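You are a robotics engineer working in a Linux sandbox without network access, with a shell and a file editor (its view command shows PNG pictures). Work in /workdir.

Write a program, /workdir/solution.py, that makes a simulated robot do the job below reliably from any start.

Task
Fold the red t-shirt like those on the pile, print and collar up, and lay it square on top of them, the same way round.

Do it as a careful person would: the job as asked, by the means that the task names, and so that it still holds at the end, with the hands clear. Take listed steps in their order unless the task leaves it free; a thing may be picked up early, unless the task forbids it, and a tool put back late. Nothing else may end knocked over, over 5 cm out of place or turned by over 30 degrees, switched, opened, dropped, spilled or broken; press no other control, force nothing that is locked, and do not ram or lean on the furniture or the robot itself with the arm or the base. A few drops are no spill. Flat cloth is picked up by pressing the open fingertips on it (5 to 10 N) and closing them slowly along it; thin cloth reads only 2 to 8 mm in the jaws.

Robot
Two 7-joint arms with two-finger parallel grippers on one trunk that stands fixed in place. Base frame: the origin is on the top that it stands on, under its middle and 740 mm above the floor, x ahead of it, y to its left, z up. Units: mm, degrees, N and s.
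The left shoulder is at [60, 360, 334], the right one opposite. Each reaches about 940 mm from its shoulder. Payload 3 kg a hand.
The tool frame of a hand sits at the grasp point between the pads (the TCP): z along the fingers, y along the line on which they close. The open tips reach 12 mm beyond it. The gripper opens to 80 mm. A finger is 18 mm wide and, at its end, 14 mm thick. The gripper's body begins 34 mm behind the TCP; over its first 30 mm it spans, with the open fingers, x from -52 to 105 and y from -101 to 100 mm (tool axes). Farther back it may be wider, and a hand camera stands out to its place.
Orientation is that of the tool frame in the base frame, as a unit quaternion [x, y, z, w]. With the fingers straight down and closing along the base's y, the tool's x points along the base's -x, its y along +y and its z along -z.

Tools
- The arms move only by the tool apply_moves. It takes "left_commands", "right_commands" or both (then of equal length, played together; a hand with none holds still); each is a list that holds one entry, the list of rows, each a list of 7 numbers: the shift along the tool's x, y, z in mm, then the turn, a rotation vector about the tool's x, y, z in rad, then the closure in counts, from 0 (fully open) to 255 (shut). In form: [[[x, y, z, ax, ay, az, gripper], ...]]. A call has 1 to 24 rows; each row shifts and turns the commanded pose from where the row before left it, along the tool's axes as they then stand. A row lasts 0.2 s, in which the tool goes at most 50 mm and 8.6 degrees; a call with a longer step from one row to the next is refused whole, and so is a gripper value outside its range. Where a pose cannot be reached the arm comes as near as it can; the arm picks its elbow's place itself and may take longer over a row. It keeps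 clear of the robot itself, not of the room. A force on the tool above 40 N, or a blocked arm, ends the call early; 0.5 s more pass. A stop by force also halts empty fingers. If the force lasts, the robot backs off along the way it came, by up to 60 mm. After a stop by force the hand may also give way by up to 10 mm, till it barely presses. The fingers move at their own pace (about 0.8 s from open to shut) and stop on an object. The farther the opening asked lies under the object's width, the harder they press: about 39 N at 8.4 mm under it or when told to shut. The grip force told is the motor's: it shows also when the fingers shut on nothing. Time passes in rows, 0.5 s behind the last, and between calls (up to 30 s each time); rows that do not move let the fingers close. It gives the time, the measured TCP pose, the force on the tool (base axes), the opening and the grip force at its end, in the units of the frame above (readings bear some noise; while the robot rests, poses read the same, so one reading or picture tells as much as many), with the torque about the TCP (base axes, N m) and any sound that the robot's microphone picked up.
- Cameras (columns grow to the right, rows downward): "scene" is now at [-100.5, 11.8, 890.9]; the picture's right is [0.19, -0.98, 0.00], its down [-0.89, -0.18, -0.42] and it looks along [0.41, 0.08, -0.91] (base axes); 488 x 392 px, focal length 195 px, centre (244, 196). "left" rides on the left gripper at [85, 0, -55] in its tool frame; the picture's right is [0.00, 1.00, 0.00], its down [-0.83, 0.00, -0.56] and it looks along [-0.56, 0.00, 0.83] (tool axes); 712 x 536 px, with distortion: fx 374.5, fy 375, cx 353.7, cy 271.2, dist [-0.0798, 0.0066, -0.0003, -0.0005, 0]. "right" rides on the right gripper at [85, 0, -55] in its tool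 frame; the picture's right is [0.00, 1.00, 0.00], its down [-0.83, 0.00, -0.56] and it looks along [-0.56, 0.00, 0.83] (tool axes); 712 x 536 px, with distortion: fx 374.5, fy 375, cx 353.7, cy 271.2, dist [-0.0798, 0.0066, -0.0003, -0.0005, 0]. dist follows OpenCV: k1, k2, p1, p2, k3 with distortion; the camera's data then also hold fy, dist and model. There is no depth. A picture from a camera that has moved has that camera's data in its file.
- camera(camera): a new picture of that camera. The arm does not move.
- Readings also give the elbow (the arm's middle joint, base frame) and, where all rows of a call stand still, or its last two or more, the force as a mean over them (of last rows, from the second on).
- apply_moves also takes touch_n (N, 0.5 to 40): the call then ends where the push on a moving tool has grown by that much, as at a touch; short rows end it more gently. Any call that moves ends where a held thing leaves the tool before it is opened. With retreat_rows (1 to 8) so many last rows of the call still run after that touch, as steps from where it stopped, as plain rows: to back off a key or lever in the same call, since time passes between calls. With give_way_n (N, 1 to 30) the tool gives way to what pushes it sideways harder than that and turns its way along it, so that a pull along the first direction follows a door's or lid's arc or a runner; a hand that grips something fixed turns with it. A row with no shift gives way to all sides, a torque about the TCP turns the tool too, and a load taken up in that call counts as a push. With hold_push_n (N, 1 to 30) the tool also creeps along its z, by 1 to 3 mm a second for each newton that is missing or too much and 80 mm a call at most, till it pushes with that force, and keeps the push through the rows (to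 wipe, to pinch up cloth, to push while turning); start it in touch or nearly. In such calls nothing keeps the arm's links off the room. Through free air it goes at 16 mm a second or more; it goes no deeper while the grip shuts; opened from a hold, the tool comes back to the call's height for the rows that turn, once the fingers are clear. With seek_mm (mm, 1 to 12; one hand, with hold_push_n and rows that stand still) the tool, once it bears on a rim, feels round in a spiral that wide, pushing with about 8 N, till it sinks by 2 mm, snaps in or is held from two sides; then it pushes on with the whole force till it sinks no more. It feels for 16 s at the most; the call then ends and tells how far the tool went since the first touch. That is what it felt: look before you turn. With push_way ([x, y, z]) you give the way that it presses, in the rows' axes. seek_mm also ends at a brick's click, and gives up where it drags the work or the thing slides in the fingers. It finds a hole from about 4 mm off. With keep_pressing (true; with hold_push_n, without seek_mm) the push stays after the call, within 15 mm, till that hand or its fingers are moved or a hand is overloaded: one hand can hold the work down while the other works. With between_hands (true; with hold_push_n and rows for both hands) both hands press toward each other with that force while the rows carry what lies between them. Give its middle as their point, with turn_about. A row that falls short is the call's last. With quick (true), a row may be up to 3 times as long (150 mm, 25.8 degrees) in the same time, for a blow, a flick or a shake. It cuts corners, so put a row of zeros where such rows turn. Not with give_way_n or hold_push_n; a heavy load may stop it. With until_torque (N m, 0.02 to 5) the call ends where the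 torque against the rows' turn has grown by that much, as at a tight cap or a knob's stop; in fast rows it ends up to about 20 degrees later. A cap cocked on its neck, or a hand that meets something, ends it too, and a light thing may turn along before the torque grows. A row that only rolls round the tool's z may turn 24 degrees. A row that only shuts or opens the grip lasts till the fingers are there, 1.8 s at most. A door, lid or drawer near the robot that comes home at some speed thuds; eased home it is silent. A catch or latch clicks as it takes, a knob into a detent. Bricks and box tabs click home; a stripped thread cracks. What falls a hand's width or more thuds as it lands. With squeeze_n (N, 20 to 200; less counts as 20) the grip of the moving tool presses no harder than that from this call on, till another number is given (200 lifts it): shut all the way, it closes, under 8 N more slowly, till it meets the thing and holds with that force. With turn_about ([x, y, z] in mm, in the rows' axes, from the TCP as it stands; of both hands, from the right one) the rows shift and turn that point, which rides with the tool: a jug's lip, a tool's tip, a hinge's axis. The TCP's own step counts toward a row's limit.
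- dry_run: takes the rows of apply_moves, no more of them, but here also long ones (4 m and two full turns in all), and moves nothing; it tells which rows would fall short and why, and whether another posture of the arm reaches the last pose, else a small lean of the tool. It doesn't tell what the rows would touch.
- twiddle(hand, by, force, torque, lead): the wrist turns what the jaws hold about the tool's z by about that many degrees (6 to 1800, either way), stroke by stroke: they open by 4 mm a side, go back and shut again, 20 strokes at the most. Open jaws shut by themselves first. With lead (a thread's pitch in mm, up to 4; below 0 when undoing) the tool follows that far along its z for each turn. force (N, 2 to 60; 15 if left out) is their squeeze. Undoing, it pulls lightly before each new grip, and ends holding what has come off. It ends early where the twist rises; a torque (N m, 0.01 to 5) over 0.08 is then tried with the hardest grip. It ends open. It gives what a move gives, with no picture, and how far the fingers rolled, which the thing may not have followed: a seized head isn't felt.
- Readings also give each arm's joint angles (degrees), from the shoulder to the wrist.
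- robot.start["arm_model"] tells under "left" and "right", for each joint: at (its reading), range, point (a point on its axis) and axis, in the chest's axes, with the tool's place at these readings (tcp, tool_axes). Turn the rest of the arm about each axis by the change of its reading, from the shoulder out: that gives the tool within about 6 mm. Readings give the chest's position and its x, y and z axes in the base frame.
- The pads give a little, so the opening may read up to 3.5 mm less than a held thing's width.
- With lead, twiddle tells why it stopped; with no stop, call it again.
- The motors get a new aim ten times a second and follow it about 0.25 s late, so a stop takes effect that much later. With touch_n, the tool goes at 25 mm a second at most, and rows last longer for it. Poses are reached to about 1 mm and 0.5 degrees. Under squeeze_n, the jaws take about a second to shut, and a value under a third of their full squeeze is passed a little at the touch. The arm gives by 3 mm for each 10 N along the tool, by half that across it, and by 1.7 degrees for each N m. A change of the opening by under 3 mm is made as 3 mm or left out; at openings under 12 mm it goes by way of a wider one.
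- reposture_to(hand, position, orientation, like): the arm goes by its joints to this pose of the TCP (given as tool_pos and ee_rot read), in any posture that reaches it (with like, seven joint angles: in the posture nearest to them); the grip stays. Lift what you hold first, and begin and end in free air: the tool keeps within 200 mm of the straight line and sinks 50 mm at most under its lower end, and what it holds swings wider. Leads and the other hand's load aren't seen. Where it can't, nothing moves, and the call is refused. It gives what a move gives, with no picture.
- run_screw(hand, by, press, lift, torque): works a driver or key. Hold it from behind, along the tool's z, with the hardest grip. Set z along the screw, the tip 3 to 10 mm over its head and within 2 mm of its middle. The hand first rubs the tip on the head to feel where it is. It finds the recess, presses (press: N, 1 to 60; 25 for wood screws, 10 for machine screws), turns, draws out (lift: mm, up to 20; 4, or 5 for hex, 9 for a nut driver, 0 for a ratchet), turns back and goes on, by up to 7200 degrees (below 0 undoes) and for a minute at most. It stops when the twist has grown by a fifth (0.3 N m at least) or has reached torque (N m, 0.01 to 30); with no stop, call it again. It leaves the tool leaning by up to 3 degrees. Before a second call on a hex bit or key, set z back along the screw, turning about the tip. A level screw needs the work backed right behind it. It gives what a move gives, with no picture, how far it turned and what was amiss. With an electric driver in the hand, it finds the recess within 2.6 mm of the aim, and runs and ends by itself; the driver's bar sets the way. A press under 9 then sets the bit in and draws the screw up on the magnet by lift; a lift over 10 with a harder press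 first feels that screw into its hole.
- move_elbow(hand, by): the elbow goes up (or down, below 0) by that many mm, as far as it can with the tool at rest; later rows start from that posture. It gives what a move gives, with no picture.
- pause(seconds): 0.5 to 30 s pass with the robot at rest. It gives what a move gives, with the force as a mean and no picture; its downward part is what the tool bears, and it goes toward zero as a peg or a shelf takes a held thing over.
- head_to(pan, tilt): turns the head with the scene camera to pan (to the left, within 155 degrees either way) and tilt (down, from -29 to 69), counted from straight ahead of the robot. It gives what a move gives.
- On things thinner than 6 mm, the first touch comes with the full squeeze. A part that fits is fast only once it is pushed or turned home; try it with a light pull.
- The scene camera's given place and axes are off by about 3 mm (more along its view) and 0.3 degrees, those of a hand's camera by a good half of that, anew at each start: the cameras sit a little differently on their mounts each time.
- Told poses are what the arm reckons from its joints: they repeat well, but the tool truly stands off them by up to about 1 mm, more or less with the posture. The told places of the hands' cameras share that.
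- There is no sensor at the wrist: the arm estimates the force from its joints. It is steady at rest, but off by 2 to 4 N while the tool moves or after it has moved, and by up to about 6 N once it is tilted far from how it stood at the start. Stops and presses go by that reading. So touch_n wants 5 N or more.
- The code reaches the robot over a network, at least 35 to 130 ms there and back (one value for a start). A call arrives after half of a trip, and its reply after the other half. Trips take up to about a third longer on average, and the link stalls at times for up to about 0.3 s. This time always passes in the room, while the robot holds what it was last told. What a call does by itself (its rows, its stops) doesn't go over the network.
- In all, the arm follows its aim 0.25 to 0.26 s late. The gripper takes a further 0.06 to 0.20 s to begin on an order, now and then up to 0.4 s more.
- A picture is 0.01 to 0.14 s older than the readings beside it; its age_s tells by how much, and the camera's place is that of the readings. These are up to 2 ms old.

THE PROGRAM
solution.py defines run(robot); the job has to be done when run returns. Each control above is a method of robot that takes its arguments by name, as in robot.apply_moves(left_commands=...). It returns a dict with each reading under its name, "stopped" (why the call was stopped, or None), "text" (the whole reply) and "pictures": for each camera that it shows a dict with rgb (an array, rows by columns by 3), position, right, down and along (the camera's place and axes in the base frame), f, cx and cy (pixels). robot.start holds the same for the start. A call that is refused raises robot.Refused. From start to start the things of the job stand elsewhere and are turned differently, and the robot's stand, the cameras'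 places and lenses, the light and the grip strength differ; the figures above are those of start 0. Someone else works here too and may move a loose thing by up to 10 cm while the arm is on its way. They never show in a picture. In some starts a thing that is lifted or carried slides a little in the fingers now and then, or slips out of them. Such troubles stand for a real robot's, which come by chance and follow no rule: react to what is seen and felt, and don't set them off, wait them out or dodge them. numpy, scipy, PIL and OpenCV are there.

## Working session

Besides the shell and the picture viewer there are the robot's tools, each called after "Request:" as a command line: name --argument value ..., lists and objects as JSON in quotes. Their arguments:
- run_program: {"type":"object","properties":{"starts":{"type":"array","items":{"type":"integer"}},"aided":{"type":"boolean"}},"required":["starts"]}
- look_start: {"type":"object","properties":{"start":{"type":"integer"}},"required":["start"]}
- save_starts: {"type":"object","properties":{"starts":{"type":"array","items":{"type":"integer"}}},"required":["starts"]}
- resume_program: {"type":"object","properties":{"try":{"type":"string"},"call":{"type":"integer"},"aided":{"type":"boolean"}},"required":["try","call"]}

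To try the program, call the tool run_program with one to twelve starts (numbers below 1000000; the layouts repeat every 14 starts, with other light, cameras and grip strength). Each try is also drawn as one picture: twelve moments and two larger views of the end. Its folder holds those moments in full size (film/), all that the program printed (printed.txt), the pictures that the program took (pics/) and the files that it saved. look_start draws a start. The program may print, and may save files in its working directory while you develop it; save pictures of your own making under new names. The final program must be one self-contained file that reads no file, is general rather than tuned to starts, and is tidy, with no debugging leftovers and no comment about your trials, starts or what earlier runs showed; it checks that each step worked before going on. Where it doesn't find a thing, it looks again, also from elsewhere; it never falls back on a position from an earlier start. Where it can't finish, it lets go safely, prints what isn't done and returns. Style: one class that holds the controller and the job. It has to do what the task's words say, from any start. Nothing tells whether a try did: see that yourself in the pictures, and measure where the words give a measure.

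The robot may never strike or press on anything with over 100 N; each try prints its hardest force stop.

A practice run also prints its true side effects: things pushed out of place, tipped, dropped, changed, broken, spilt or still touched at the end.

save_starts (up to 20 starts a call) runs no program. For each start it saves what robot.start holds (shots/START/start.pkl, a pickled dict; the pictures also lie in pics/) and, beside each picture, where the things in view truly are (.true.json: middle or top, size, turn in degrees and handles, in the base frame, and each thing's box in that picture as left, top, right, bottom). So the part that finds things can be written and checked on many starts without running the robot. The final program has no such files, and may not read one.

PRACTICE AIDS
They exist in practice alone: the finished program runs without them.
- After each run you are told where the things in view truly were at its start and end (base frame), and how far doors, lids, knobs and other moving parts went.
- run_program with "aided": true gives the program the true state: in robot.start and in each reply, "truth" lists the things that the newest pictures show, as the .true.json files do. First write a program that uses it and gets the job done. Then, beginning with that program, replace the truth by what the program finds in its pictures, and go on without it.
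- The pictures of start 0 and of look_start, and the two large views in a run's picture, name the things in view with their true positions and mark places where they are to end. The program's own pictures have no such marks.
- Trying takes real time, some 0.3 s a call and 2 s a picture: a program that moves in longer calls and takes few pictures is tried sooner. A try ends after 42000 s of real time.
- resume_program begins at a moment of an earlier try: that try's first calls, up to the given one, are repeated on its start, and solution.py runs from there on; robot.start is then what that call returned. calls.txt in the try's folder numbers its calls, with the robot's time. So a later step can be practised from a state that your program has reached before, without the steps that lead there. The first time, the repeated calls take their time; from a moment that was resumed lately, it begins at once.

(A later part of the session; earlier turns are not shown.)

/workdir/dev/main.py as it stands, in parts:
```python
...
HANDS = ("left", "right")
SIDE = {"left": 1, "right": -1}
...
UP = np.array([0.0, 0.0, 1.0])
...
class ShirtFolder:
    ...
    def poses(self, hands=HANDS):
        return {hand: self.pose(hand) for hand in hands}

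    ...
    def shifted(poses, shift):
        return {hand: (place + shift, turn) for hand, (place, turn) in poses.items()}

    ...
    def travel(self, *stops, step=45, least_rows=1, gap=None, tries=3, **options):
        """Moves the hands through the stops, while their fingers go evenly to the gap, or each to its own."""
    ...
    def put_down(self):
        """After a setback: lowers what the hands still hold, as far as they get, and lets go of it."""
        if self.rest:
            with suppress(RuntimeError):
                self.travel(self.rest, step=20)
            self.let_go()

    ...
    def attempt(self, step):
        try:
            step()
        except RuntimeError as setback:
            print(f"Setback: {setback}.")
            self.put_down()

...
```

```bash
cd /workdir && cut -c1-290 runs/078_start8406/printed.txt | head -24
```

```text
old posture, across 33
[109.6 2s] run:768 n1 l: [355,-46,74] F[-1,0,0] g48.4 j[18,26,39,142,45,-1,-86] ex229 | r: [354,-125,74] F[-1,1,-1] g48.1 j[39,8,4,155,90,16,-134] ex156 | 
[111.8 13s] press_on:206 n8 l: [356,-48,20] F[-1,0,5] g48.4 j[17,38,39,139,42,-10,-89] ex278 | r: [354,-122,19] F[-1,0,6] g48.1 j[39,20,3,148,108,16,-153] ex202 | 
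[112.8 23s] press_on:207 n2 l: [356,-48,19] F[-1,0,6] g48.4 j[17,38,39,139,42,-10,-89] ex278 | r: [354,-122,19] F[-1,0,7] g48.1 j[39,20,3,148,108,16,-153] ex203 | 
[113.6 32s] put_down:249 n1 l: [355,-47,26] F[-1,0,1] g48.4 j[17,36,39,140,43,-9,-88] ex273 | r: [353,-123,25] F[0,0,0] g48.1 j[39,19,3,149,108,17,-153] ex198 | 
[114.4 42s] let_go:239 n1 l: [355,-48,26] F[-1,1,1] g48.4 j[17,36,39,140,43,-9,-88] ex273 | r: [353,-123,25] F[0,0,0] g48.1 j[39,19,3,149,108,17,-153] ex198 | 
[115.5 50s] let_go:242 n3 l: [356,-35,94] F[1,0,1] g48.4 j[14,21,42,145,44,2,-84] ex213 | r: [352,-135,93] F[-1,-1,-2] g48.1 j[38,3,4,159,86,17,-130] ex136 | 
old posture, across 24
[116.3 50s] run:772 n1 l: [356,-44,73] F[0,1,0] g48.4 j[16,26,40,143,43,-2,-84] ex233 | r: [354,-127,73] F[-1,0,0] g48.1 j[38,8,4,156,91,16,-135] ex156 | 
[118.9 68s] press_on:206 n8 l: [355,-58,19] F[-2,12,6] g48.4 j[16,39,39,139,32,-10,-80] ex285 | r: [355,-115,21] OFF[1,-5,3],1 F[-1,-14,8] g48.1 j[39,20,4,148,108,17,-153] ex203 | 
[119.8 82s] press_on:207 n2 l: [356,-58,20] F[-2,10,4] g48.4 j[16,39,39,139,32,-10,-80] ex284 | r: [355,-115,21] F[-1,-11,4] g48.1 j[39,20,4,148,108,17,-153] ex203 | 
[121.6 111s] put_down:249 n1 l: [354,-57,26] OFF[-1,4,-2],1 F[-3,22,1] g48.4 j[17,36,28,142,-14,-9,-39] ex282 | r: [354,-115,27] OFF[0,-4,-1],1 F[0,-24,-1] g48.1 j[39,19,4,149,108,16,-152] ex198 | 
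[122.4 121s] let_go:239 n1 l: [354,-57,26] F[-2,21,1] g48.4 j[17,36,29,142,-14,-10,-39] ex283 | r: [354,-114,27] F[0,-24,-1] g48.1 j[39,19,4,149,108,16,-152] ex198 | 
[123.2 132s] let_go:242 n3 l: [354,-62,26] OFF[0,-17,-67],1 F[-2,9,1] g48.4 j[19,36,28,141,-14,-8,-38] ex279 | r: [353,-112,49] OFF[-1,14,-46],1 F[-1,-11,-1] g48.1 j[39,15,6,151,101,14,-144] ex180 | 
[125.1 147s] run:775 n6 l: [418,61,205] OFF[0,-7,4],1 F[-1,-1,0] g48.4 j[-68,24,100,151,-13,23,-50] ex179 | r: [410,-236,205] OFF[0,6,4],1 F[-1,1,-1] g48.1 j[20,-20,-5,162,34,36,-101] ex36 | 
[127.5 149s] run:776 n1 l: [418,61,205] F[0,0,1] g48.4 j[-24,-11,63,147,52,34,-95] ex71 | r: [410,-236,204] F[-1,0,0] g48.1 j[20,-19,-6,162,34,36,-102] ex37 | 
[129.3 150s] run:777 n5 l: [355,-46,73] F[-2,1,2] g48.4 j[11,27,41,145,19,-3,-65] ex245 | r: [354,-124,73] F[-1,-1,-1] g48.1 j[40,9,3,155,91,16,-134] ex156 | 
[131.5 169s] press_on:206 n8 l: [356,-46,19] F[-1,0,3] g48.4 j[16,37,35,142,17,-10,-66] ex282 | r: [354,-125,19] F[-1,-1,6] g48.2 j[40,20,2,149,108,17,-154] ex202 | 
[132.5 182s] press_on:207 n2 l: [356,-46,19] F[-2,1,6] g48.4 j[16,37,35,142,17,-10,-66] ex282 | r: [354,-125,19] F[-1,-1,6] g48.2 j[40,20,2,149,108,17,-154] ex202 | 
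ger_gap: 48.2
right_grip_force: 0.3
right_joint angles: [39.6, 20.3, 2.2, 148.8, 108.3, 16.7, -153.8]
right_elbow: [202.0, -238.9, 602.0]
left joints allow a turn about the tool's z of: [230.0, -50.0]
```

```bash
cd /workdir && cat dev/main.py dev/hooks.py > solution.py; cat >> solution.py <<'E'
def run(robot):
    s=ShirtFolder(robot); s.gap={h:48 for h in HANDS}
    P=s.poses()
    T={h:(P[h][0]+[0,-SIDE[h]*1.0,-11.5],P[h][1]) for h in HANDS}
    s.rest=s.shifted(T,10*UP)
    s.attempt(lambda:s.travel(*[s.shifted(T,k*UP) for k in (10,5,3,2,1,0)]))
    s.put_down()
E
```

```text
(no output)
```

Request:
resume_program --try "067_start8406" --call 63

```text
start 8406: the program ran to its end; ended at 117 s after 6 calls; force stops 0; side effects: none; picture: runs/079_start8406/film.png
truly, at the start (base frame, mm): red t-shirt middle [314.0, 23.0, 2.0], its own corners (two of the hem, then the upper outer ends) [[549.0, -139.0, 2.0], [542.0, 194.0, 2.0], [194.0, 273.0, 3.0], [205.0, -232.0, 3.0]], the middle of its top edge [111.0, 19.0, 2.0], 100% lying open; folded red t-shirt middle [371.0, 461.0, 52.0], turned 87.0 degrees; folded red t-shirt middle [367.0, 469.0, 31.0], turned 88.0 degrees; folded red t-shirt middle [362.0, 465.0, 10.0], turned 86.0 degrees
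truly, at the end (base frame, mm): red t-shirt middle [339.0, -87.0, 7.0], its own corners (two of the hem, then the upper outer ends) [[569.0, -114.0, 2.0], [568.0, -65.0, 2.0], [226.0, -133.0, 4.0], [226.0, -12.0, 1.0]], the middle of its top edge [141.0, -82.0, 2.0], 49% lying open
[111.2 12s] <lambda>:768 n6 l: [355,-46,30] OFF[0,1,12],0 F[-1,1,-1] g48.4 j[17,35,40,139,48,-8,-93] ex269 | r: [354,-125,31] OFF[0,-1,12],0 F[0,0,-1] g48.1 j[39,18,3,150,104,16,-149] ex193 | stopped in row 2 (left hand): the arm was blocked (arm near the other arm); the commanded pose is now the measured one
TEXT <lambda>:768 stopped in row 2 (left hand): the arm was blocked (arm near the other arm); the commanded pose is now the measured one
[112.8 26s] <lambda>:768 n5 l: [355,-45,20] F[0,-2,4] g48.4 j[16,38,40,139,47,-10,-93] ex279 | r: [354,-126,20] F[0,1,2] g48.1 j[39,20,3,149,107,16,-153] ex202 | 
[113.7 34s] put_down:249 n1 l: [355,-45,22] OFF[0,1,-7],0 F[0,-1,1] g48.4 j[16,37,40,139,47,-10,-93] ex277 | r: [353,-126,22] OFF[-1,-2,-7],0 F[-1,0,0] g48.1 j[39,20,3,149,107,16,-152] ex200 | stopped in row 1 (left hand): the arm was blocked (arm near the other arm); the commanded pose is now the measured one
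TEXT put_down:249 stopped in row 1 (left hand): the arm was blocked (arm near the other arm); the commanded pose is now the measured one
[114.5 40s] put_down:249 n1 l: [355,-45,29] F[0,-2,0] g48.4 j[16,36,40,140,47,-9,-92] ex271 | r: [354,-126,29] F[0,1,-1] g48.1 j[39,18,3,150,105,16,-150] ex195 | 
[115.3 41s] let_go:239 n1 l: [355,-45,29] F[0,-2,0] g48.4 j[16,36,40,140,47,-9,-92] ex271 | r: [354,-126,29] F[0,1,-1] g48.1 j[39,18,3,150,105,16,-150] ex195 | 
[117.2 43s] let_go:242 n3 l: [355,-32,96] F[0,1,0] g48.4 j[16,20,40,145,48,2,-88] ex205 | r: [355,-138,97] F[-1,1,-1] g48.1 j[38,2,3,159,81,17,-126] ex133 |
```

```bash
cd /workdir && cat dev/main.py dev/hooks.py > solution.py
```

```text
(no output)
```

Request:
run_program --starts '[8400,8401,8402,8403,8404,8406,8407,8409,8410,8411,5612,2813]' --aided true

```text
start 8400: the program ran to its end; ended at 153 s after 87 calls; force stops 0; side effects: none; picture: runs/080_start8400/film.png
truly, at the start (base frame, mm): red t-shirt middle [326.0, 57.0, 2.0], its own corners (two of the hem, then the upper outer ends) [[576.0, -80.0, 2.0], [536.0, 250.0, 2.0], [182.0, 294.0, 3.0], [242.0, -207.0, 3.0]], the middle of its top edge [125.0, 33.0, 2.0], 100% lying open; folded red t-shirt middle [289.0, 529.0, 52.0], turned 76.0 degrees; folded red t-shirt middle [288.0, 542.0, 31.0], turned 77.0 degrees; folded red t-shirt middle [281.0, 536.0, 10.0], turned 74.0 degrees
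truly, at the end (base frame, mm): red t-shirt middle [307.0, 528.0, 77.0], its own corners (two of the hem, then the upper outer ends) [[222.0, 544.0, 71.0], [243.0, 576.0, 75.0], [242.0, 488.0, 78.0], [270.0, 552.0, 73.0]], the middle of its top edge [196.0, 560.0, 64.0], 27% lying open; folded red t-shirt middle [289.0, 529.0, 52.0], turned 76.0 degrees; folded red t-shirt middle [288.0, 542.0, 31.0], turned 77.0 degrees; folded red t-shirt middle [281.0, 536.0, 10.0], turned 74.0 degrees

start 8401: the program ran to its end; ended at 151 s after 87 calls; force stops 0; side effects: none; picture: runs/080_start8401/film.png
truly, at the start (base frame, mm): red t-shirt middle [312.0, -3.0, 2.0], its own corners (two of the hem, then the upper outer ends) [[565.0, -135.0, 2.0], [518.0, 195.0, 2.0], [163.0, 231.0, 2.0], [234.0, -269.0, 3.0]], the middle of its top edge [111.0, -31.0, 2.0], 100% lying open; folded red t-shirt middle [304.0, 461.0, 52.0], turned 77.0 degrees; folded red t-shirt middle [303.0, 475.0, 31.0], turned 78.0 degrees; folded red t-shirt middle [297.0, 468.0, 10.0], turned 76.0 degrees
truly, at the end (base frame, mm): red t-shirt middle [315.0, 456.0, 77.0], its own corners (two of the hem, then the upper outer ends) [[211.0, 445.0, 71.0], [236.0, 491.0, 80.0], [261.0, 416.0, 84.0], [269.0, 467.0, 72.0]], the middle of its top edge [207.0, 485.0, 64.0], 27% lying open; folded red t-shirt middle [304.0, 461.0, 52.0], turned 77.0 degrees; folded red t-shirt middle [303.0, 475.0, 31.0], turned 78.0 degrees; folded red t-shirt middle [297.0, 468.0, 10.0], turned 76.0 degrees

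start 8402: the program ran to its end; ended at 153 s after 86 calls; force stops 0; side effects: none; picture: runs/080_start8402/film.png
truly, at the start (base frame, mm): red t-shirt middle [282.0, -34.0, 2.0], its own corners (two of the hem, then the upper outer ends) [[530.0, -174.0, 2.0], [494.0, 157.0, 2.0], [141.0, 205.0, 3.0], [197.0, -296.0, 2.0]], the middle of its top edge [80.0, -56.0, 2.0], 100% lying open; folded red t-shirt middle [403.0, 420.0, 52.0], turned 114.0 degrees; folded red t-shirt middle [397.0, 430.0, 31.0], turned 115.0 degrees; folded red t-shirt middle [394.0, 420.0, 10.0], turned 113.0 degrees
truly, at the end (base frame, mm): red t-shirt middle [418.0, 427.0, 75.0], its own corners (two of the hem, then the upper outer ends) [[356.0, 359.0, 68.0], [341.0, 407.0, 75.0], [399.0, 365.0, 78.0], [385.0, 403.0, 71.0]], the middle of its top edge [306.0, 387.0, 64.0], 29% lying open; folded red t-shirt middle [403.0, 420.0, 52.0], turned 114.0 degrees; folded red t-shirt middle [397.0, 430.0, 31.0], turned 115.0 degrees; folded red t-shirt middle [394.0, 420.0, 10.0], turned 113.0 degrees

start 8403: the program ran to its end; ended at 158 s after 87 calls; force stops 0; side effects: none; picture: runs/080_start8403/film.png
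truly, at the start (base frame, mm): red t-shirt middle [312.0, -2.0, 2.0], its own corners (two of the hem, then the upper outer ends) [[548.0, -162.0, 2.0], [538.0, 171.0, 2.0], [190.0, 247.0, 3.0], [205.0, -258.0, 3.0]], the middle of its top edge [109.0, -8.0, 2.0], 100% lying open; folded red t-shirt middle [315.0, 447.0, 52.0], turned 98.0 degrees; folded red t-shirt middle [309.0, 448.0, 31.0], turned 99.0 degrees; folded red t-shirt middle [304.0, 441.0, 10.0], turned 97.0 degrees
truly, at the end (base frame, mm): red t-shirt middle [323.0, 452.0, 76.0], its own corners (two of the hem, then the upper outer ends) [[238.0, 388.0, 66.0], [227.0, 461.0, 68.0], [276.0, 401.0, 91.0], [263.0, 475.0, 75.0]], the middle of its top edge [216.0, 442.0, 64.0], 27% lying open; folded red t-shirt middle [321.0, 448.0, 52.0], turned 98.0 degrees; folded red t-shirt middle [312.0, 448.0, 31.0], turned 99.0 degrees; folded red t-shirt middle [306.0, 442.0, 10.0], turned 96.0 degrees

start 8404: the program ran to its end; ended at 159 s after 87 calls; force stops 0; side effects: none; picture: runs/080_start8404/film.png
truly, at the start (base frame, mm): red t-shirt middle [279.0, 17.0, 2.0], its own corners (two of the hem, then the upper outer ends) [[547.0, -81.0, 2.0], [458.0, 240.0, 2.0], [101.0, 230.0, 3.0], [236.0, -256.0, 3.0]], the middle of its top edge [84.0, -37.0, 2.0], 100% lying open; folded red t-shirt middle [292.0, 472.0, 52.0], turned 122.0 degrees; folded red t-shirt middle [285.0, 472.0, 10.0], turned 120.0 degrees
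truly, at the end (base frame, mm): red t-shirt middle [305.0, 484.0, 76.0], its own corners (two of the hem, then the upper outer ends) [[236.0, 421.0, 72.0], [234.0, 451.0, 75.0], [268.0, 415.0, 78.0], [264.0, 480.0, 78.0]], the middle of its top edge [208.0, 426.0, 64.0], 28% lying open; folded red t-shirt middle [293.0, 472.0, 52.0], turned 122.0 degrees; folded red t-shirt middle [287.0, 480.0, 31.0], turned 123.0 degrees; folded red t-shirt middle [285.0, 472.0, 10.0], turned 120.0 degrees

start 8406: the program ran to its end; ended at 150 s after 87 calls; force stops 0; side effects: none; picture: runs/080_start8406/film.png
truly, at the start (base frame, mm): red t-shirt middle [314.0, 23.0, 2.0], its own corners (two of the hem, then the upper outer ends) [[549.0, -139.0, 2.0], [542.0, 194.0, 2.0], [194.0, 273.0, 3.0], [205.0, -232.0, 3.0]], the middle of its top edge [111.0, 19.0, 2.0], 100% lying open; folded red t-shirt middle [371.0, 461.0, 52.0], turned 87.0 degrees; folded red t-shirt middle [367.0, 469.0, 31.0], turned 88.0 degrees; folded red t-shirt middle [362.0, 465.0, 10.0], turned 86.0 degrees
truly, at the end (base frame, mm): red t-shirt middle [384.0, 458.0, 79.0], its own corners (two of the hem, then the upper outer ends) [[312.0, 451.0, 80.0], [312.0, 493.0, 76.0], [344.0, 399.0, 93.0], [357.0, 463.0, 83.0]], the middle of its top edge [282.0, 458.0, 64.0], 25% lying open; folded red t-shirt middle [371.0, 461.0, 52.0], turned 87.0 degrees; folded red t-shirt middle [367.0, 469.0, 31.0], turned 88.0 degrees; folded red t-shirt middle [362.0, 465.0, 10.0], turned 86.0 degrees

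start 8407: the program ran to its end; ended at 146 s after 85 calls; force stops 0; side effects: none; picture: runs/080_start8407/film.png
truly, at the start (base frame, mm): red t-shirt middle [272.0, 2.0, 2.0], its own corners (two of the hem, then the upper outer ends) [[499.0, -170.0, 2.0], [507.0, 163.0, 2.0], [163.0, 257.0, 3.0], [152.0, -247.0, 3.0]], the middle of its top edge [69.0, 7.0, 2.0], 100% lying open; folded red t-shirt middle [376.0, 391.0, 52.0], turned 64.0 degrees; folded red t-shirt middle [378.0, 395.0, 31.0], turned 65.0 degrees; folded red t-shirt middle [371.0, 391.0, 10.0], turned 63.0 degrees
truly, at the end (base frame, mm): red t-shirt middle [382.0, 385.0, 77.0], its own corners (two of the hem, then the upper outer ends) [[276.0, 389.0, 64.0], [324.0, 434.0, 76.0], [305.0, 376.0, 87.0], [347.0, 401.0, 78.0]], the middle of its top edge [281.0, 429.0, 64.0], 28% lying open; folded red t-shirt middle [376.0, 391.0, 52.0], turned 64.0 degrees; folded red t-shirt middle [378.0, 395.0, 31.0], turned 65.0 degrees; folded red t-shirt middle [371.0, 391.0, 10.0], turned 63.0 degrees

start 8409: the program ran to its end; ended at 143 s after 83 calls; force stops 0; side effects: none; picture: runs/080_start8409/film.png
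truly, at the start (base frame, mm): red t-shirt middle [276.0, -40.0, 2.0], its own corners (two of the hem, then the upper outer ends) [[548.0, -128.0, 2.0], [446.0, 189.0, 2.0], [92.0, 166.0, 2.0], [244.0, -315.0, 3.0]], the middle of its top edge [83.0, -102.0, 2.0], 100% lying open; folded red t-shirt middle [364.0, 357.0, 52.0], turned 99.0 degrees; folded red t-shirt middle [358.0, 358.0, 31.0], turned 100.0 degrees; folded red t-shirt middle [353.0, 351.0, 10.0], turned 97.0 degrees
truly, at the end (base frame, mm): red t-shirt middle [366.0, 356.0, 77.0], its own corners (two of the hem, then the upper outer ends) [[291.0, 311.0, 77.0], [287.0, 368.0, 75.0], [310.0, 313.0, 93.0], [329.0, 353.0, 84.0]], the middle of its top edge [264.0, 351.0, 64.0], 28% lying open; folded red t-shirt middle [364.0, 357.0, 52.0], turned 99.0 degrees; folded red t-shirt middle [358.0, 358.0, 31.0], turned 100.0 degrees; folded red t-shirt middle [353.0, 351.0, 10.0], turned 97.0 degrees

start 8410: the program ran to its end; ended at 159 s after 87 calls; force stops 0; side effects: none; picture: runs/080_start8410/film.png
truly, at the start (base frame, mm): red t-shirt middle [288.0, -27.0, 2.0], its own corners (two of the hem, then the upper outer ends) [[558.0, -118.0, 2.0], [461.0, 200.0, 2.0], [105.0, 181.0, 3.0], [253.0, -302.0, 3.0]], the middle of its top edge [94.0, -86.0, 2.0], 100% lying open; folded red t-shirt middle [327.0, 459.0, 52.0], turned 61.0 degrees; folded red t-shirt middle [329.0, 463.0, 31.0], turned 62.0 degrees; folded red t-shirt middle [322.0, 460.0, 10.0], turned 59.0 degrees
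truly, at the end (base frame, mm): red t-shirt middle [336.0, 453.0, 76.0], its own corners (two of the hem, then the upper outer ends) [[251.0, 480.0, 67.0], [271.0, 509.0, 69.0], [267.0, 431.0, 79.0], [297.0, 475.0, 67.0]], the middle of its top edge [244.0, 514.0, 64.0], 27% lying open; folded red t-shirt middle [327.0, 459.0, 52.0], turned 61.0 degrees; folded red t-shirt middle [329.0, 463.0, 31.0], turned 62.0 degrees; folded red t-shirt middle [322.0, 460.0, 10.0], turned 59.0 degrees

start 8411: the program ran to its end; ended at 139 s after 83 calls; force stops 0; side effects: none; picture: runs/080_start8411/film.png
truly, at the start (base frame, mm): red t-shirt middle [322.0, -65.0, 2.0], its own corners (two of the hem, then the upper outer ends) [[576.0, -194.0, 2.0], [525.0, 135.0, 2.0], [170.0, 167.0, 3.0], [248.0, -332.0, 3.0]], the middle of its top edge [122.0, -96.0, 2.0], 100% lying open; folded red t-shirt middle [438.0, 259.0, 52.0], turned 87.0 degrees; folded red t-shirt middle [435.0, 268.0, 31.0], turned 88.0 degrees; folded red t-shirt middle [430.0, 264.0, 10.0], turned 86.0 degrees
truly, at the end (base frame, mm): red t-shirt middle [446.0, 258.0, 76.0], its own corners (two of the hem, then the upper outer ends) [[345.0, 230.0, 66.0], [358.0, 295.0, 71.0], [402.0, 205.0, 87.0], [397.0, 264.0, 72.0]], the middle of its top edge [338.0, 270.0, 64.0], 27% lying open; folded red t-shirt middle [438.0, 259.0, 52.0], turned 87.0 degrees; folded red t-shirt middle [435.0, 268.0, 31.0], turned 88.0 degrees; folded red t-shirt middle [430.0, 264.0, 10.0], turned 86.0 degrees

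start 5612: the program ran to its end; ended at 155 s after 83 calls; force stops 0; side effects: none; picture: runs/080_start5612/film.png
truly, at the start (base frame, mm): red t-shirt middle [280.0, -14.0, 2.0], its own corners (two of the hem, then the upper outer ends) [[549.0, -108.0, 2.0], [455.0, 212.0, 2.0], [98.0, 196.0, 2.0], [242.0, -288.0, 3.0]], the middle of its top edge [86.0, -71.0, 2.0], 100% lying open; folded red t-shirt middle [367.0, 382.0, 52.0], turned 123.0 degrees; folded red t-shirt middle [361.0, 390.0, 31.0], turned 124.0 degrees; folded red t-shirt middle [360.0, 382.0, 10.0], turned 121.0 degrees
truly, at the end (base frame, mm): red t-shirt middle [374.0, 393.0, 78.0], its own corners (two of the hem, then the upper outer ends) [[317.0, 344.0, 76.0], [306.0, 357.0, 79.0], [363.0, 324.0, 92.0], [339.0, 357.0, 72.0]], the middle of its top edge [275.0, 346.0, 64.0], 27% lying open; folded red t-shirt middle [367.0, 382.0, 52.0], turned 123.0 degrees; folded red t-shirt middle [361.0, 390.0, 31.0], turned 124.0 degrees; folded red t-shirt middle [360.0, 382.0, 10.0], turned 121.0 degrees

start 2813: the program ran to its end; ended at 152 s after 87 calls; force stops 0; side effects: none; picture: runs/080_start2813/film.png
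truly, at the start (base frame, mm): red t-shirt middle [302.0, -14.0, 2.0], its own corners (two of the hem, then the upper outer ends) [[531.0, -183.0, 2.0], [535.0, 150.0, 2.0], [190.0, 240.0, 3.0], [186.0, -264.0, 2.0]], the middle of its top edge [99.0, -11.0, 2.0], 100% lying open; folded red t-shirt middle [383.0, 417.0, 52.0], turned 87.0 degrees; folded red t-shirt middle [379.0, 425.0, 31.0], turned 88.0 degrees; folded red t-shirt middle [374.0, 422.0, 10.0], turned 85.0 degrees
truly, at the end (base frame, mm): red t-shirt middle [392.0, 420.0, 78.0], its own corners (two of the hem, then the upper outer ends) [[285.0, 370.0, 64.0], [326.0, 436.0, 87.0], [344.0, 371.0, 84.0], [348.0, 421.0, 72.0]], the middle of its top edge [287.0, 434.0, 64.0], 26% lying open; folded red t-shirt middle [383.0, 417.0, 52.0], turned 87.0 degrees; folded red t-shirt middle [379.0, 425.0, 31.0], turned 88.0 degrees; folded red t-shirt middle [374.0, 422.0, 10.0], turned 85.0 degrees
```

```bash
cd /workdir && for d in runs/080_*; do echo "$d $(grep -hE '^(Done|Not done|Setback|The .* arm)' $d/printed.txt | tr '\n' ' ' | cut -c1-300) $(grep -c 'other arm' $d/printed.txt)"; done;  python3 dev/ev.py 080; python3 dev/edges.py 080; grep -h "pinch:" runs/080_*/printed.txt | grep "l: \[3[45]" | sed 's/.*l: //' | sed 's/F\[[^]]*\]//g' | cut -c1-150; for d in runs/080_*; do grep -h "lay_on_pile" $d/printed.txt | grep -v TEXT | tail -1 | sed 's/.*l: //' | cut -c1-190; done
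```

```text
runs/080_start2813 Done: the folded shirt lies 15 mm and 2 degrees off the pile, with 9 mm overhang.  0
runs/080_start5612 Done: the folded shirt lies 19 mm and 3 degrees off the pile, with 12 mm overhang.  0
runs/080_start8400 Done: the folded shirt lies 5 mm and 3 degrees off the pile, with 13 mm overhang.  0
runs/080_start8401 Done: the folded shirt lies 7 mm and 1 degrees off the pile, with 7 mm overhang.  0
runs/080_start8402 Done: the folded shirt lies 10 mm and 2 degrees off the pile, with 11 mm overhang.  0
runs/080_start8403 Done: the folded shirt lies 11 mm and 2 degrees off the pile, with 11 mm overhang.  0
runs/080_start8404 Done: the folded shirt lies 10 mm and 0 degrees off the pile, with 16 mm overhang.  0
runs/080_start8406 Done: the folded shirt lies 2 mm and 2 degrees off the pile, with 9 mm overhang.  0
runs/080_start8407 Done: the folded shirt lies 10 mm and 0 degrees off the pile, with 10 mm overhang.  0
runs/080_start8409 Done: the folded shirt lies 14 mm and 4 degrees off the pile, with 17 mm overhang.  0
runs/080_start8410 Done: the folded shirt lies 7 mm and 3 degrees off the pile, with 6 mm overhang.  0
runs/080_start8411 Done: the folded shirt lies 6 mm and 2 degrees off the pile, with 7 mm overhang.  0
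080_start2813 corners [[101,85,69],[-91,101,70],[-84,-93,83],[105,-70,73]] hem [[-95,-52],[-58,16]] neck [-97,12] mid [9,3] top 105 0.26
080_start5612 corners [[110,-71,76],[109,88,68],[-96,103,75],[-86,-83,65]] hem [[-63,-5],[-65,12]] neck [-97,20] mid [12,5] top 103 0.27
080_start8400 corners [[118,78,82],[-91,94,75],[-88,-84,64],[113,-78,79]] hem [[-69,-2],[-56,34]] neck [-98,8] mid [18,3] top 98 0.27
080_start8401 corners [[107,83,74],[-99,86,73],[-90,-96,73],[112,-77,79]] hem [[-87,-37],[-73,14]] neck [-100,2] mid [12,-2] top 101 0.27
080_start8402 corners [[120,-73,81],[115,87,78],[-99,93,77],[-90,-89,70]] hem [[-68,-37],[-62,13]] neck [-102,9] mid [17,0] top 96 0.29
080_start8403 corners [[96,-78,80],[104,86,69],[-104,94,79],[-93,-87,86]] hem [[-91,-48],[-91,26]] neck [-105,9] mid [3,4] top 105 0.27
080_start8404 corners [[110,-76,88],[111,85,71],[-82,112,64],[-86,-85,71]] hem [[-75,-13],[-61,13]] neck [-96,6] mid [17,4] top 97 0.28
080_start8406 corners [[104,-81,81],[110,79,69],[-99,77,82],[-85,-83,79]] hem [[-58,-13],[-61,29]] neck [-89,-8] mid [13,-2] top 103 0.25
080_start8407 corners [[101,86,73],[-100,96,66],[-96,-95,79],[110,-78,76]] hem [[-89,-46],[-66,16]] neck [-102,-7] mid [8,-3] top 100 0.28
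080_start8409 corners [[101,-88,79],[101,89,74],[-96,106,75],[-99,-97,79]] hem [[-79,-34],[-74,23]] neck [-100,10] mid [2,-1] top 100 0.28
080_start8410 corners [[109,78,72],[-93,97,75],[-92,-88,73],[110,-81,78]] hem [[-77,-18],[-73,17]] neck [-99,8] mid [11,-1] top 96 0.27
080_start8411 corners [[109,81,71],[-97,95,78],[-94,-90,76],[107,-79,74]] hem [[-91,-34],[-82,32]] neck [-100,6] mid [8,-1] top 98 0.27
  2813 L13 L/R 97 -96 fold 86 -80 along -110 110 size 193x219 strip 166 166 168
  5612 L12 L/R 105 -83 fold 95 -76 along -113 115 size 188x229 strip 170 171 176
  8400 L0  L/R 99 -90 fold 86 -83 along -105 128 size 188x233 strip 170 168 178
  8401 L1  L/R 88 -98 fold 86 -86 along -116 117 size 186x233 strip 168 170 178
  8402 L2  L/R 95 -94 fold 91 -85 along -116 121 size 190x237 strip 172 176 183
  8403 L3  L/R 96 -93 fold 83 -82 along -114 111 size 189x226 strip 171 170 171
  8404 L4  L/R 108 -89 fold 89 -79 along -110 121 size 196x231 strip 170 166 160
  8406 L6  L/R 84 -101 fold 83 -85 along -106 115 size 185x220 strip 168 171 182
  8407 L7  L/R 94 -100 fold 82 -87 along -120 114 size 194x233 strip 168 170 178
  8409 L9  L/R 105 -106 fold 86 -89 along -116 105 size 211x221 strip 176 180 182
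  8410 L10 L/R 94 -96 fold 80 -92 along -112 117 size 191x229 strip 170 168 174
  8411 L11 L/R 98 -96 fold 88 -84 along -117 112 size 194x228 strip 170 170 178
[  96.8  -95.2   86.3  -84.1 -112.8  115.5  192.   228.3  169.8  170.4  175.8]
[6.5 5.8 4.  4.2 4.4 5.8 6.6 5.3 2.3 3.7 6.2]
[357,-45,19]  g7.0 j[16,37,36,142,25,-10,-72] ex281 | r: [357,-124,19]  g7.3 j[30,21,11,148,105,14,-154] ex216 | 
[353,-44,20]  g7.8 j[16,37,37,142,24,-12,-71] ex281 | r: [353,-123,19]  g7.0 j[31,21,10,148,106,14,-154] ex213 | 
[355,-43,19]  g6.3 j[15,38,38,142,28,-12,-75] ex283 | r: [354,-121,19]  g7.0 j[38,21,4,148,106,16,-153] ex205 | 
[357,-43,19]  g7.5 j[15,38,38,142,27,-11,-74] ex284 | r: [358,-121,19]  g6.8 j[38,21,4,148,105,17,-152] ex206 | 
[356,-45,18]  g7.0 j[16,38,37,142,27,-11,-75] ex283 | r: [355,-124,19]  g8.1 j[31,21,10,148,107,14,-155] ex214 | 
[357,-42,18]  g6.1 j[16,38,36,142,25,-13,-70] ex283 | r: [360,-120,19]  g7.5 j[35,21,6,148,103,16,-152] ex210 | 
[359,-48,19]  g6.9 j[16,37,36,141,24,-9,-73] ex281 | r: [356,-125,19]  g7.4 j[40,20,2,148,108,17,-154] ex203 | 
[358,-46,19]  g6.2 j[16,37,36,142,23,-11,-70] ex281 | r: [357,-124,19]  g7.6 j[28,21,13,148,106,13,-156] ex218 | 
[356,-44,19]  g5.8 j[16,37,36,142,24,-11,-70] ex281 | r: [358,-122,19]  g6.0 j[29,21,12,148,104,14,-154] ex217 | 
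[356,-41,19]  g6.5 j[15,37,37,142,24,-11,-72] ex283 | r: [357,-119,19]  g6.7 j[29,21,13,148,105,14,-154] ex218 | 
[355,-46,19]  g6.4 j[16,38,36,142,23,-11,-70] ex282 | r: [356,-123,19]  g6.7 j[31,21,11,148,105,14,-154] ex215 | 
[490,455,86] F[1,-1,2] g6.1 j[-38,36,21,110,2,84,-97] ex276 | r: [483,374,89] F[0,1,0] g6.2 j[48,75,13,43,36,52,-40] ex263 | 
[430,478,92] F[3,-3,3] g6.4 j[-41,23,10,131,27,71,-94] ex219 | r: [461,403,110] F[1,2,-1] g4.8 j[57,70,6,46,17,44,-56] ex229 | 
[407,542,92] F[-2,0,5] g5.6 j[-39,29,13,119,-8,84,-112] ex246 | r: [384,464,93] F[1,0,0] g6.6 j[61,76,10,43,48,34,-27] ex204 | 
[417,483,92] F[-2,-1,1] g6.5 j[-37,28,16,123,-2,81,-107] ex248 | r: [401,402,92] F[1,1,-1] g6.1 j[52,73,13,46,46,57,-37] ex245 | 
[482,505,90] F[1,-3,1] g6.6 j[-38,32,9,115,20,79,-94] ex254 | r: [496,423,114] F[-1,0,0] g7.2 j[60,76,2,41,12,29,-65] ex223 | 
[414,504,84] F[2,-3,1] g6.9 j[-41,28,12,123,8,79,-102] ex238 | r: [421,420,89] F[-4,-1,0] g4.8 j[57,74,7,43,42,47,-38] ex229 | 
[360,565,92] F[-3,-2,1] g4.9 j[-47,23,3,130,18,76,-102] ex199 | r: [381,485,113] F[0,3,-2] g6.7 j[72,82,-9,31,13,32,-51] ex171 | 
[480,497,86] F[0,-2,2] g6.2 j[-38,37,17,109,1,86,-101] ex274 | r: [471,414,91] F[-2,1,0] g6.6 j[55,76,7,42,50,41,-33] ex240 | 
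[488,384,90] F[-3,0,1] g4.9 j[-32,37,28,111,-8,87,-100] ex293 | r: [456,310,91] F[-1,-3,0] g7.0 j[41,56,17,78,56,42,-47] ex277 | 
[460,418,88] F[2,-2,0] g4.6 j[-37,29,19,123,14,76,-94] ex253 | r: [469,335,89] F[0,0,0] g4.4 j[45,73,14,44,32,67,-51] ex276 | 
[441,442,93] F[1,-1,2] g5.3 j[-36,31,25,119,-13,85,-107] ex265 | r: [401,371,94] F[1,1,3] g6.2 j[46,59,20,75,55,33,-40] ex254 | 
[546,299,96] F[-1,2,-1] g5.6 j[-28,41,28,105,9,82,-84] ex310 | r: [542,218,94] F[-1,3,-1] g5.3 j[33,67,12,54,40,77,-53] ex322 | 
```

View /tmp/e.png

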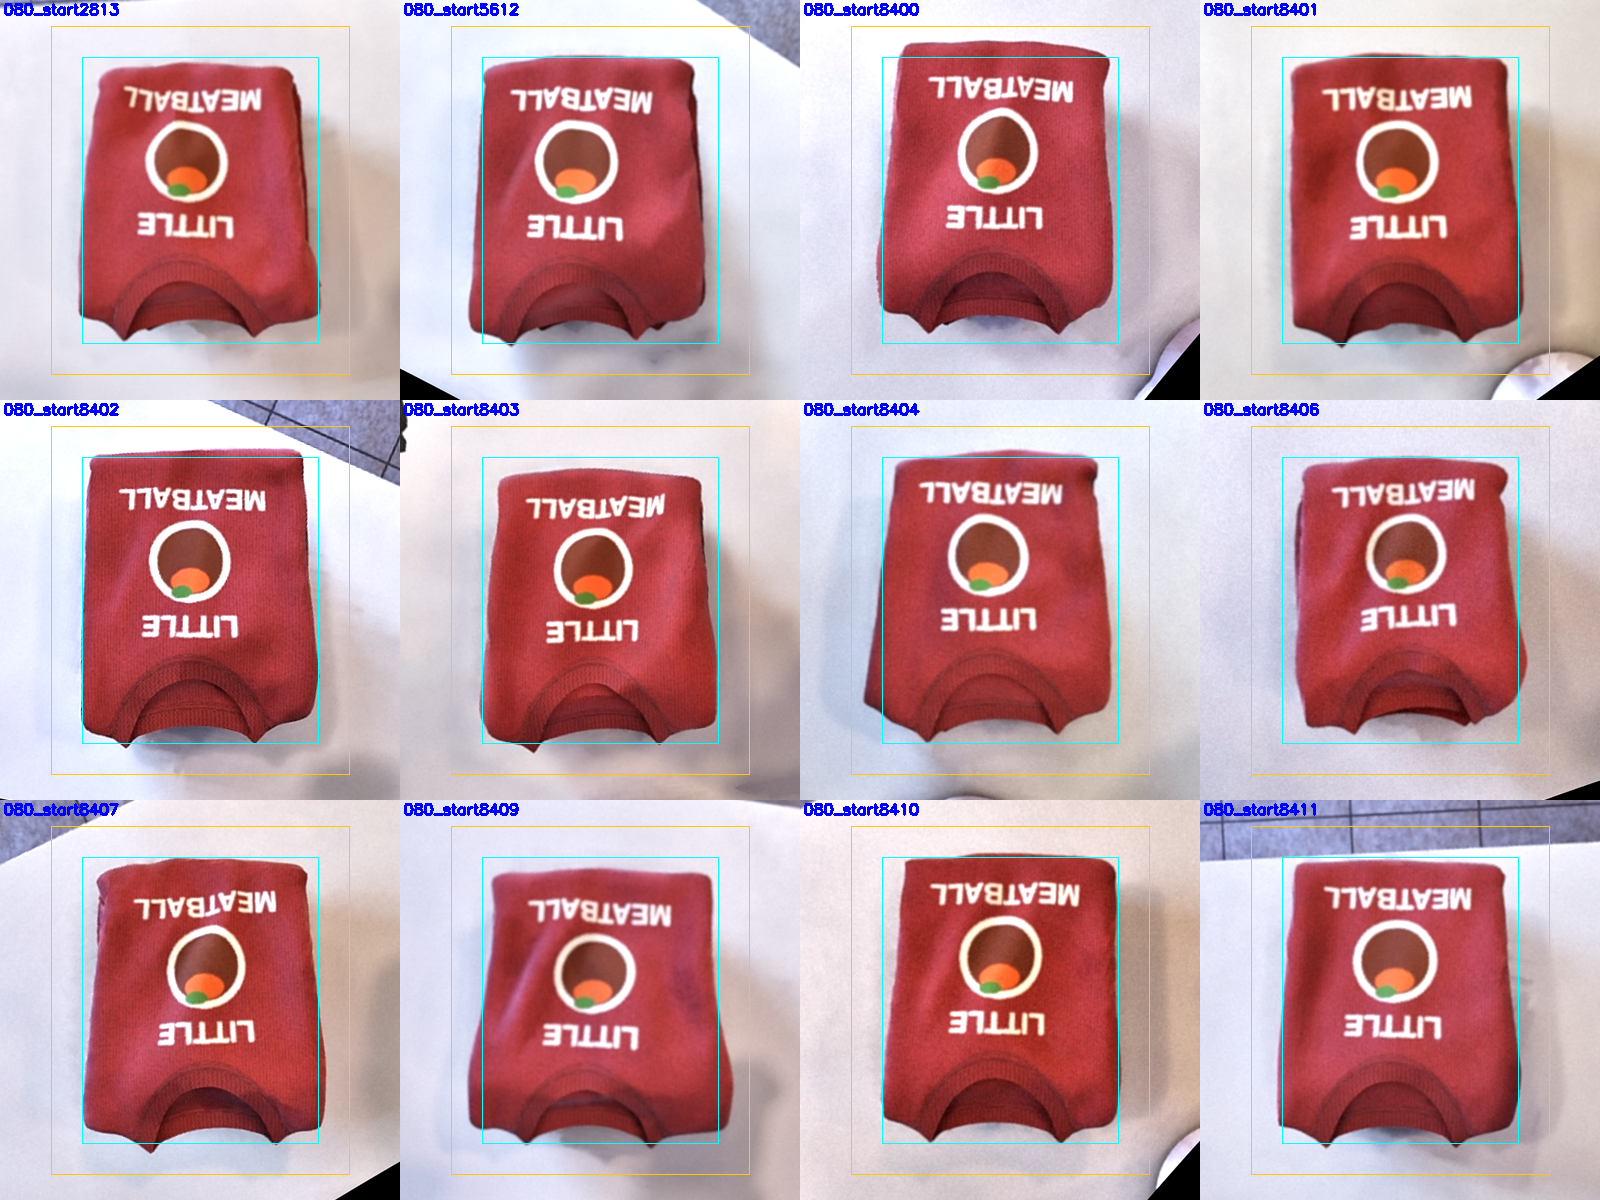

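```bash
cd /workdir && grep -A22 -m1 "lay_on_pile" runs/080_start8403/printed.txt | grep -v TEXT | sed 's/ j\[[^]]*\]//g' | cut -c1-170; grep -h "TEXT" runs/080_*/printed.txt | sed 's/[0-9.]\+/N/g' | cut -c1-170 | sort | uniq -c | sort -rn | head; grep -ho "ex-[0-9]*" runs/080_*/printed.txt | sort -t- -k2 -n | tail -3;  grep -ho "ex-[0-9]*" runs/065_*/printed.txt | sort -t- -k2 -n | tail -3
```

```text
[129.6 1325s] lay_on_pile:623 n24 l: [243,456,297] F[3,-3,0] g6.9 ex73 | r: [254,377,293] F[-1,0,-1] g5.1 ex221 | 
[131.2 1362s] lay_on_pile:623 n1 l: [222,472,295] F[2,-4,-1] g6.9 ex68 | r: [237,392,295] F[-2,0,0] g5.1 ex216 | 
[136.6 1523s] lay_on_pile:630 n23 l: [414,504,84] F[2,-3,1] g6.9 ex238 | r: [421,420,89] F[-4,-1,0] g4.8 ex229 | 
[138.8 1583s] let_go:239 n1 l: [413,504,85] F[2,-4,3] g32.7 ex236 | r: [419,421,90] F[-2,-1,0] g32.7 ex227 | 
[140.0 1613s] let_go:242 n3 l: [430,520,143] F[1,-1,-1] g33.0 ex221 | r: [429,403,151] F[0,-1,-1] g32.7 ex229 | 
[142.3 1625s] pat_fold:635 n8 r: [420,80,260] F[-1,0,-1] g79.5 ex132 | 
[143.3 1626s] pat_fold:636 n2 l: [430,520,204] F[2,-1,-1] g79.5 ex198 | 
[146.6 1628s] pat_fold:643 n13 l: [398,486,209] F[4,0,1] g79.5 ex87 | 
[148.0 1637s] pat_fold:646 n3 l: [398,485,105] F[1,-1,1] g79.5 ex155 | 
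[149.4 1662s] pat_fold:647 n4 l: [399,486,85] F[-1,-1,6] g79.5 ex171 | 
[150.4 1688s] pat_fold:648 n2 l: [399,485,85] F[-1,0,6] g79.5 ex171 | 
[151.4 1707s] pat_fold:649 n2 l: [398,484,129] F[1,-1,-3] g79.5 ex138 | 
[152.8 1714s] pat_fold:646 n3 l: [406,430,105] F[0,-1,-1] g79.5 ex157 | 
[154.2 1741s] pat_fold:647 n4 l: [408,430,84] F[1,-1,5] g79.5 ex174 | 
[155.2 1754s] pat_fold:648 n2 l: [407,430,84] F[1,0,6] g79.5 ex174 | 
[156.2 1766s] pat_fold:649 n2 l: [405,428,129] F[2,-1,-1] g79.5 ex135 | 
[158.0 1767s] look_down:384 n5 l: [366,460,343] F[3,-1,-2] g79.5 ex26 | 
   truth left {'name': 'red t-shirt','centre': [323,452,76],'corners': [[427,384,80],[412,548,69],[205,527,79],[241,349,86]],'top_z': 105,'own_corners': [[238,388,66],[22
   truth left {'name': 'folded red t-shirt','centre': [321,448,52],'yaw': 98}
  NOTE score=0.73 design=[344.9 453.8   6.5]
  NOTE off=[-4.6 11.2] yaw=-2.0 lo=[-115.5  -93. ] hi=[116.5 103. ]
Done: the folded shirt lies 11 mm and 2 degrees off the pile, with 11 mm overhang.
                                                                                                                                                                          
ex-39
ex-43
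ex-123
ex-22
ex-31
ex-40
```

```bash
cd /workdir && grep -B9 -A2 "ex-123" runs/080_*/printed.txt | cut -c1-250; grep -h "look_down" runs/080_*/printed.txt | grep -o "^\[1[3-9][0-9].*" | cut -c1-130; echo; grep -h "look_down" runs/065_*/printed.txt | grep -o "^\[1[3-9][0-9].*" | cut -c1-130; grep -h "ex-[1-9][0-9][0-9]" runs/0[0-6]*/printed.txt | cut -c1-220 | head
```

```text
runs/080_start8410/printed.txt-[24.1 20s] see_shirt:411 n24 l: [423,297,266] F[1,0,1] g79.9 j[20,-28,-10,157,-7,49,-149] ex-8 | r: [527,-24,453] F[1,0,0] g79.9 j[34,2,1,98,0,80,-144] ex138 | 
runs/080_start8410/printed.txt-[25.3 21s] see_shirt:411 n3 l: [430,275,260] F[0,0,0] g79.9 j[25,-24,-12,155,-7,49,-162] ex16 | r: [526,-24,452] F[2,0,0] g79.9 j[34,2,1,98,0,80,-144] ex136 | 
runs/080_start8410/printed.txt-[26.0 21s] see_shirt:414 n1 l: [430,275,260] F[0,0,0] g79.9 j[25,-24,-12,155,-7,49,-162] ex16 | r: [526,-24,452] F[2,0,0] g79.9 j[34,2,1,98,0,80,-144] ex136 | 
runs/080_start8410/printed.txt-[26.8 21s] see_shirt:414 n1 l: [430,275,260] F[0,0,0] g79.9 j[25,-24,-12,155,-7,49,-162] ex16 | r: [526,-24,452] F[2,0,0] g79.9 j[34,2,1,98,0,80,-144] ex136 | 
runs/080_start8410/printed.txt-   truth right {'name': 'red t-shirt','centre': [288,-27,2],'corners': [[558,-118,2],[461,200,2],[105,181,3],[253,-302,3]],'top_z': 10,'own_corners': [[558,-118,2],[461,200,2],[105,181,3],[253,-302,3]],'lies_open': 1.0,
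runs/080_start8410/printed.txt-   truth right {'name': 'folded red t-shirt','centre': [327,459,52],'yaw': 61}
runs/080_start8410/printed.txt-  NOTE score=0.95 design=[228.1 -47.3  17. ]
runs/080_start8410/printed.txt-  NOTE misfits=[  4.  153.4 160.9]
runs/080_start8410/printed.txt-  NOTE shirt=[507.2  41.4  17.1]
runs/080_start8410/printed.txt:[31.6 26s] approach:211 n10 l: [229,-19,88] OFF[20,32,19],1 F[0,-1,1] g79.9 j[-28,-48,104,147,74,49,-147] ex-123 | r: [460,26,68] F[0,-1,2] g79.9 j[39,27,4,125,-5,28,-149] ex225 | 
runs/080_start8410/printed.txt-   truth scene {'name': 'red t-shirt','centre': [288,-27,2],'corners': [[558,-118,2],[461,200,2],[105,181,3],[253,-302,3]],'top_z': 10,'own_corners': [[558,-118,2],[461,200,2],[105,181,3],[253,-302,3]],'lies_open': 1.0,
runs/080_start8410/printed.txt-  NOTE astray=[78.8  0.   0.   0. ]
[151.5 1713s] look_down:384 n5 l: [438,426,346] F[2,-1,0] g80.0 j[-33,-14,22,128,4,90,-5] ex74 | 
[154.7 1740s] look_down:384 n5 l: [419,389,350] F[0,-2,2] g80.0 j[-32,-19,25,132,6,91,-7] ex50 | 
[152.6 1719s] look_down:384 n7 l: [337,558,351] F[-2,1,2] g80.1 j[-51,-22,14,135,3,91,-4] ex49 | 
[150.7 1601s] look_down:384 n6 l: [354,482,352] F[0,-1,0] g79.9 j[-45,-27,20,139,6,92,-8] ex27 | 
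[152.6 1716s] look_down:384 n5 l: [457,428,349] F[0,-1,1] g79.6 j[-24,-10,13,125,2,90,-1] ex88 | 
[158.0 1767s] look_down:384 n5 l: [366,460,343] F[3,-1,-2] g79.5 j[-39,-25,19,139,5,90,-6] ex26 | 
[159.3 1719s] look_down:384 n5 l: [340,495,351] F[0,0,0] g80.0 j[-19,-27,-6,140,-2,91,3] ex-9 | 
[150.0 1614s] look_down:384 n5 l: [422,475,346] F[-1,-2,0] g79.8 j[-34,-14,15,129,3,89,-3] ex70 | 
[146.4 1808s] look_down:384 n5 l: [428,396,350] F[-1,0,0] g79.9 j[-38,-19,30,130,7,90,-8] ex59 | 
[143.2 1529s] look_down:384 n5 l: [416,356,348] F[1,0,0] g79.6 j[-33,-21,31,133,8,91,-9] ex44 | 
[159.2 1651s] look_down:384 n7 l: [378,474,354] F[1,-1,0] g79.9 j[-49,-24,26,135,7,92,-10] ex47 | 
[139.3 1676s] look_down:384 n5 l: [489,247,353] F[0,0,-1] g80.1 j[-16,-4,30,116,1,92,-1] ex121 | 

[147.9 1239s] look_down:378 n6 l: [353,485,351] F[-1,0,0] g80.0 j[-31,-25,7,139,2,91,-3] ex12 | 
[152.5 1235s] look_down:378 n5 l: [389,474,355] F[-1,0,1] g80.0 j[-25,-20,5,134,1,91,-1] ex37 | 
[155.5 1343s] look_down:378 n7 l: [334,558,348] F[-1,2,-2] g80.1 j[-36,-21,0,136,0,90,0] ex28 | 
[142.7 1158s] look_down:378 n5 l: [366,460,350] F[0,-2,-1] g79.9 j[-25,-25,6,138,2,91,-2] ex12 | 
[150.3 1282s] look_down:378 n6 l: [370,550,349] F[-2,1,-2] g80.0 j[-30,-17,-1,132,0,90,0] ex49 | 
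[149.3 1173s] look_down:378 n5 l: [422,476,349] F[-2,1,-2] g79.9 j[-19,-14,1,129,0,90,0] ex62 | 
[140.8 1259s] look_down:378 n5 l: [419,355,353] F[2,-1,-2] g80.1 j[-14,-18,14,132,3,91,-3] ex42 | 
[146.7 1231s] look_down:378 n7 l: [377,472,351] F[-1,-1,0] g79.4 j[-28,-22,8,136,2,91,-2] ex28 | 
[147.6 1291s] look_down:378 n5 l: [485,243,349] F[-1,2,0] g80.1 j[0,-4,15,118,1,91,-1] ex120 | 
[152.7 1307s] look_down:378 n5 l: [419,387,349] F[0,-1,1] g80.0 j[-15,-18,10,132,2,90,-2] ex45 | 
[151.0 1320s] look_down:378 n5 l: [418,473,351] F[2,0,-1] g80.1 j[-20,-15,2,130,0,90,0] ex58 | 
[144.5 1197s] look_down:378 n5 l: [491,245,352] F[0,-1,1] g79.7 j[0,-3,15,116,1,91,-1] ex125 | 
[22.0 20s] press_on:154 l: [240,-10,91] OFF[28,40,22],2 F[1,0,0] g80.1 j[-28,-50,102,147,75,51,-150] ex-126 | r: [465,22,108] OFF[5,-4,39],2 F[-1,1,0] g80.1 j[29,23,14,126,-10,33,-145] ex222 | 
[104.8 671s] lay_on_pile:575 n24 l: [210,448,301] F[2,-3,0] g5.0 j[-152,83,103,153,-14,111,-27] ex-178 | r: [255,373,301] F[-4,1,0] g5.7 j[43,64,46,46,18,89,-32] ex246 | 
[106.8 701s] lay_on_pile:575 n1 l: [216,451,299] OFF[27,-12,-2],1 F[-2,-2,0] g5.0 j[-151,83,102,152,-14,111,-27] ex-172 | r: [249,378,302] OFF[16,-10,1],0 F[-4,-2,-1] g5.7 j[44,64,46,46,18,88,-31] ex243 | stopped in row 
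```

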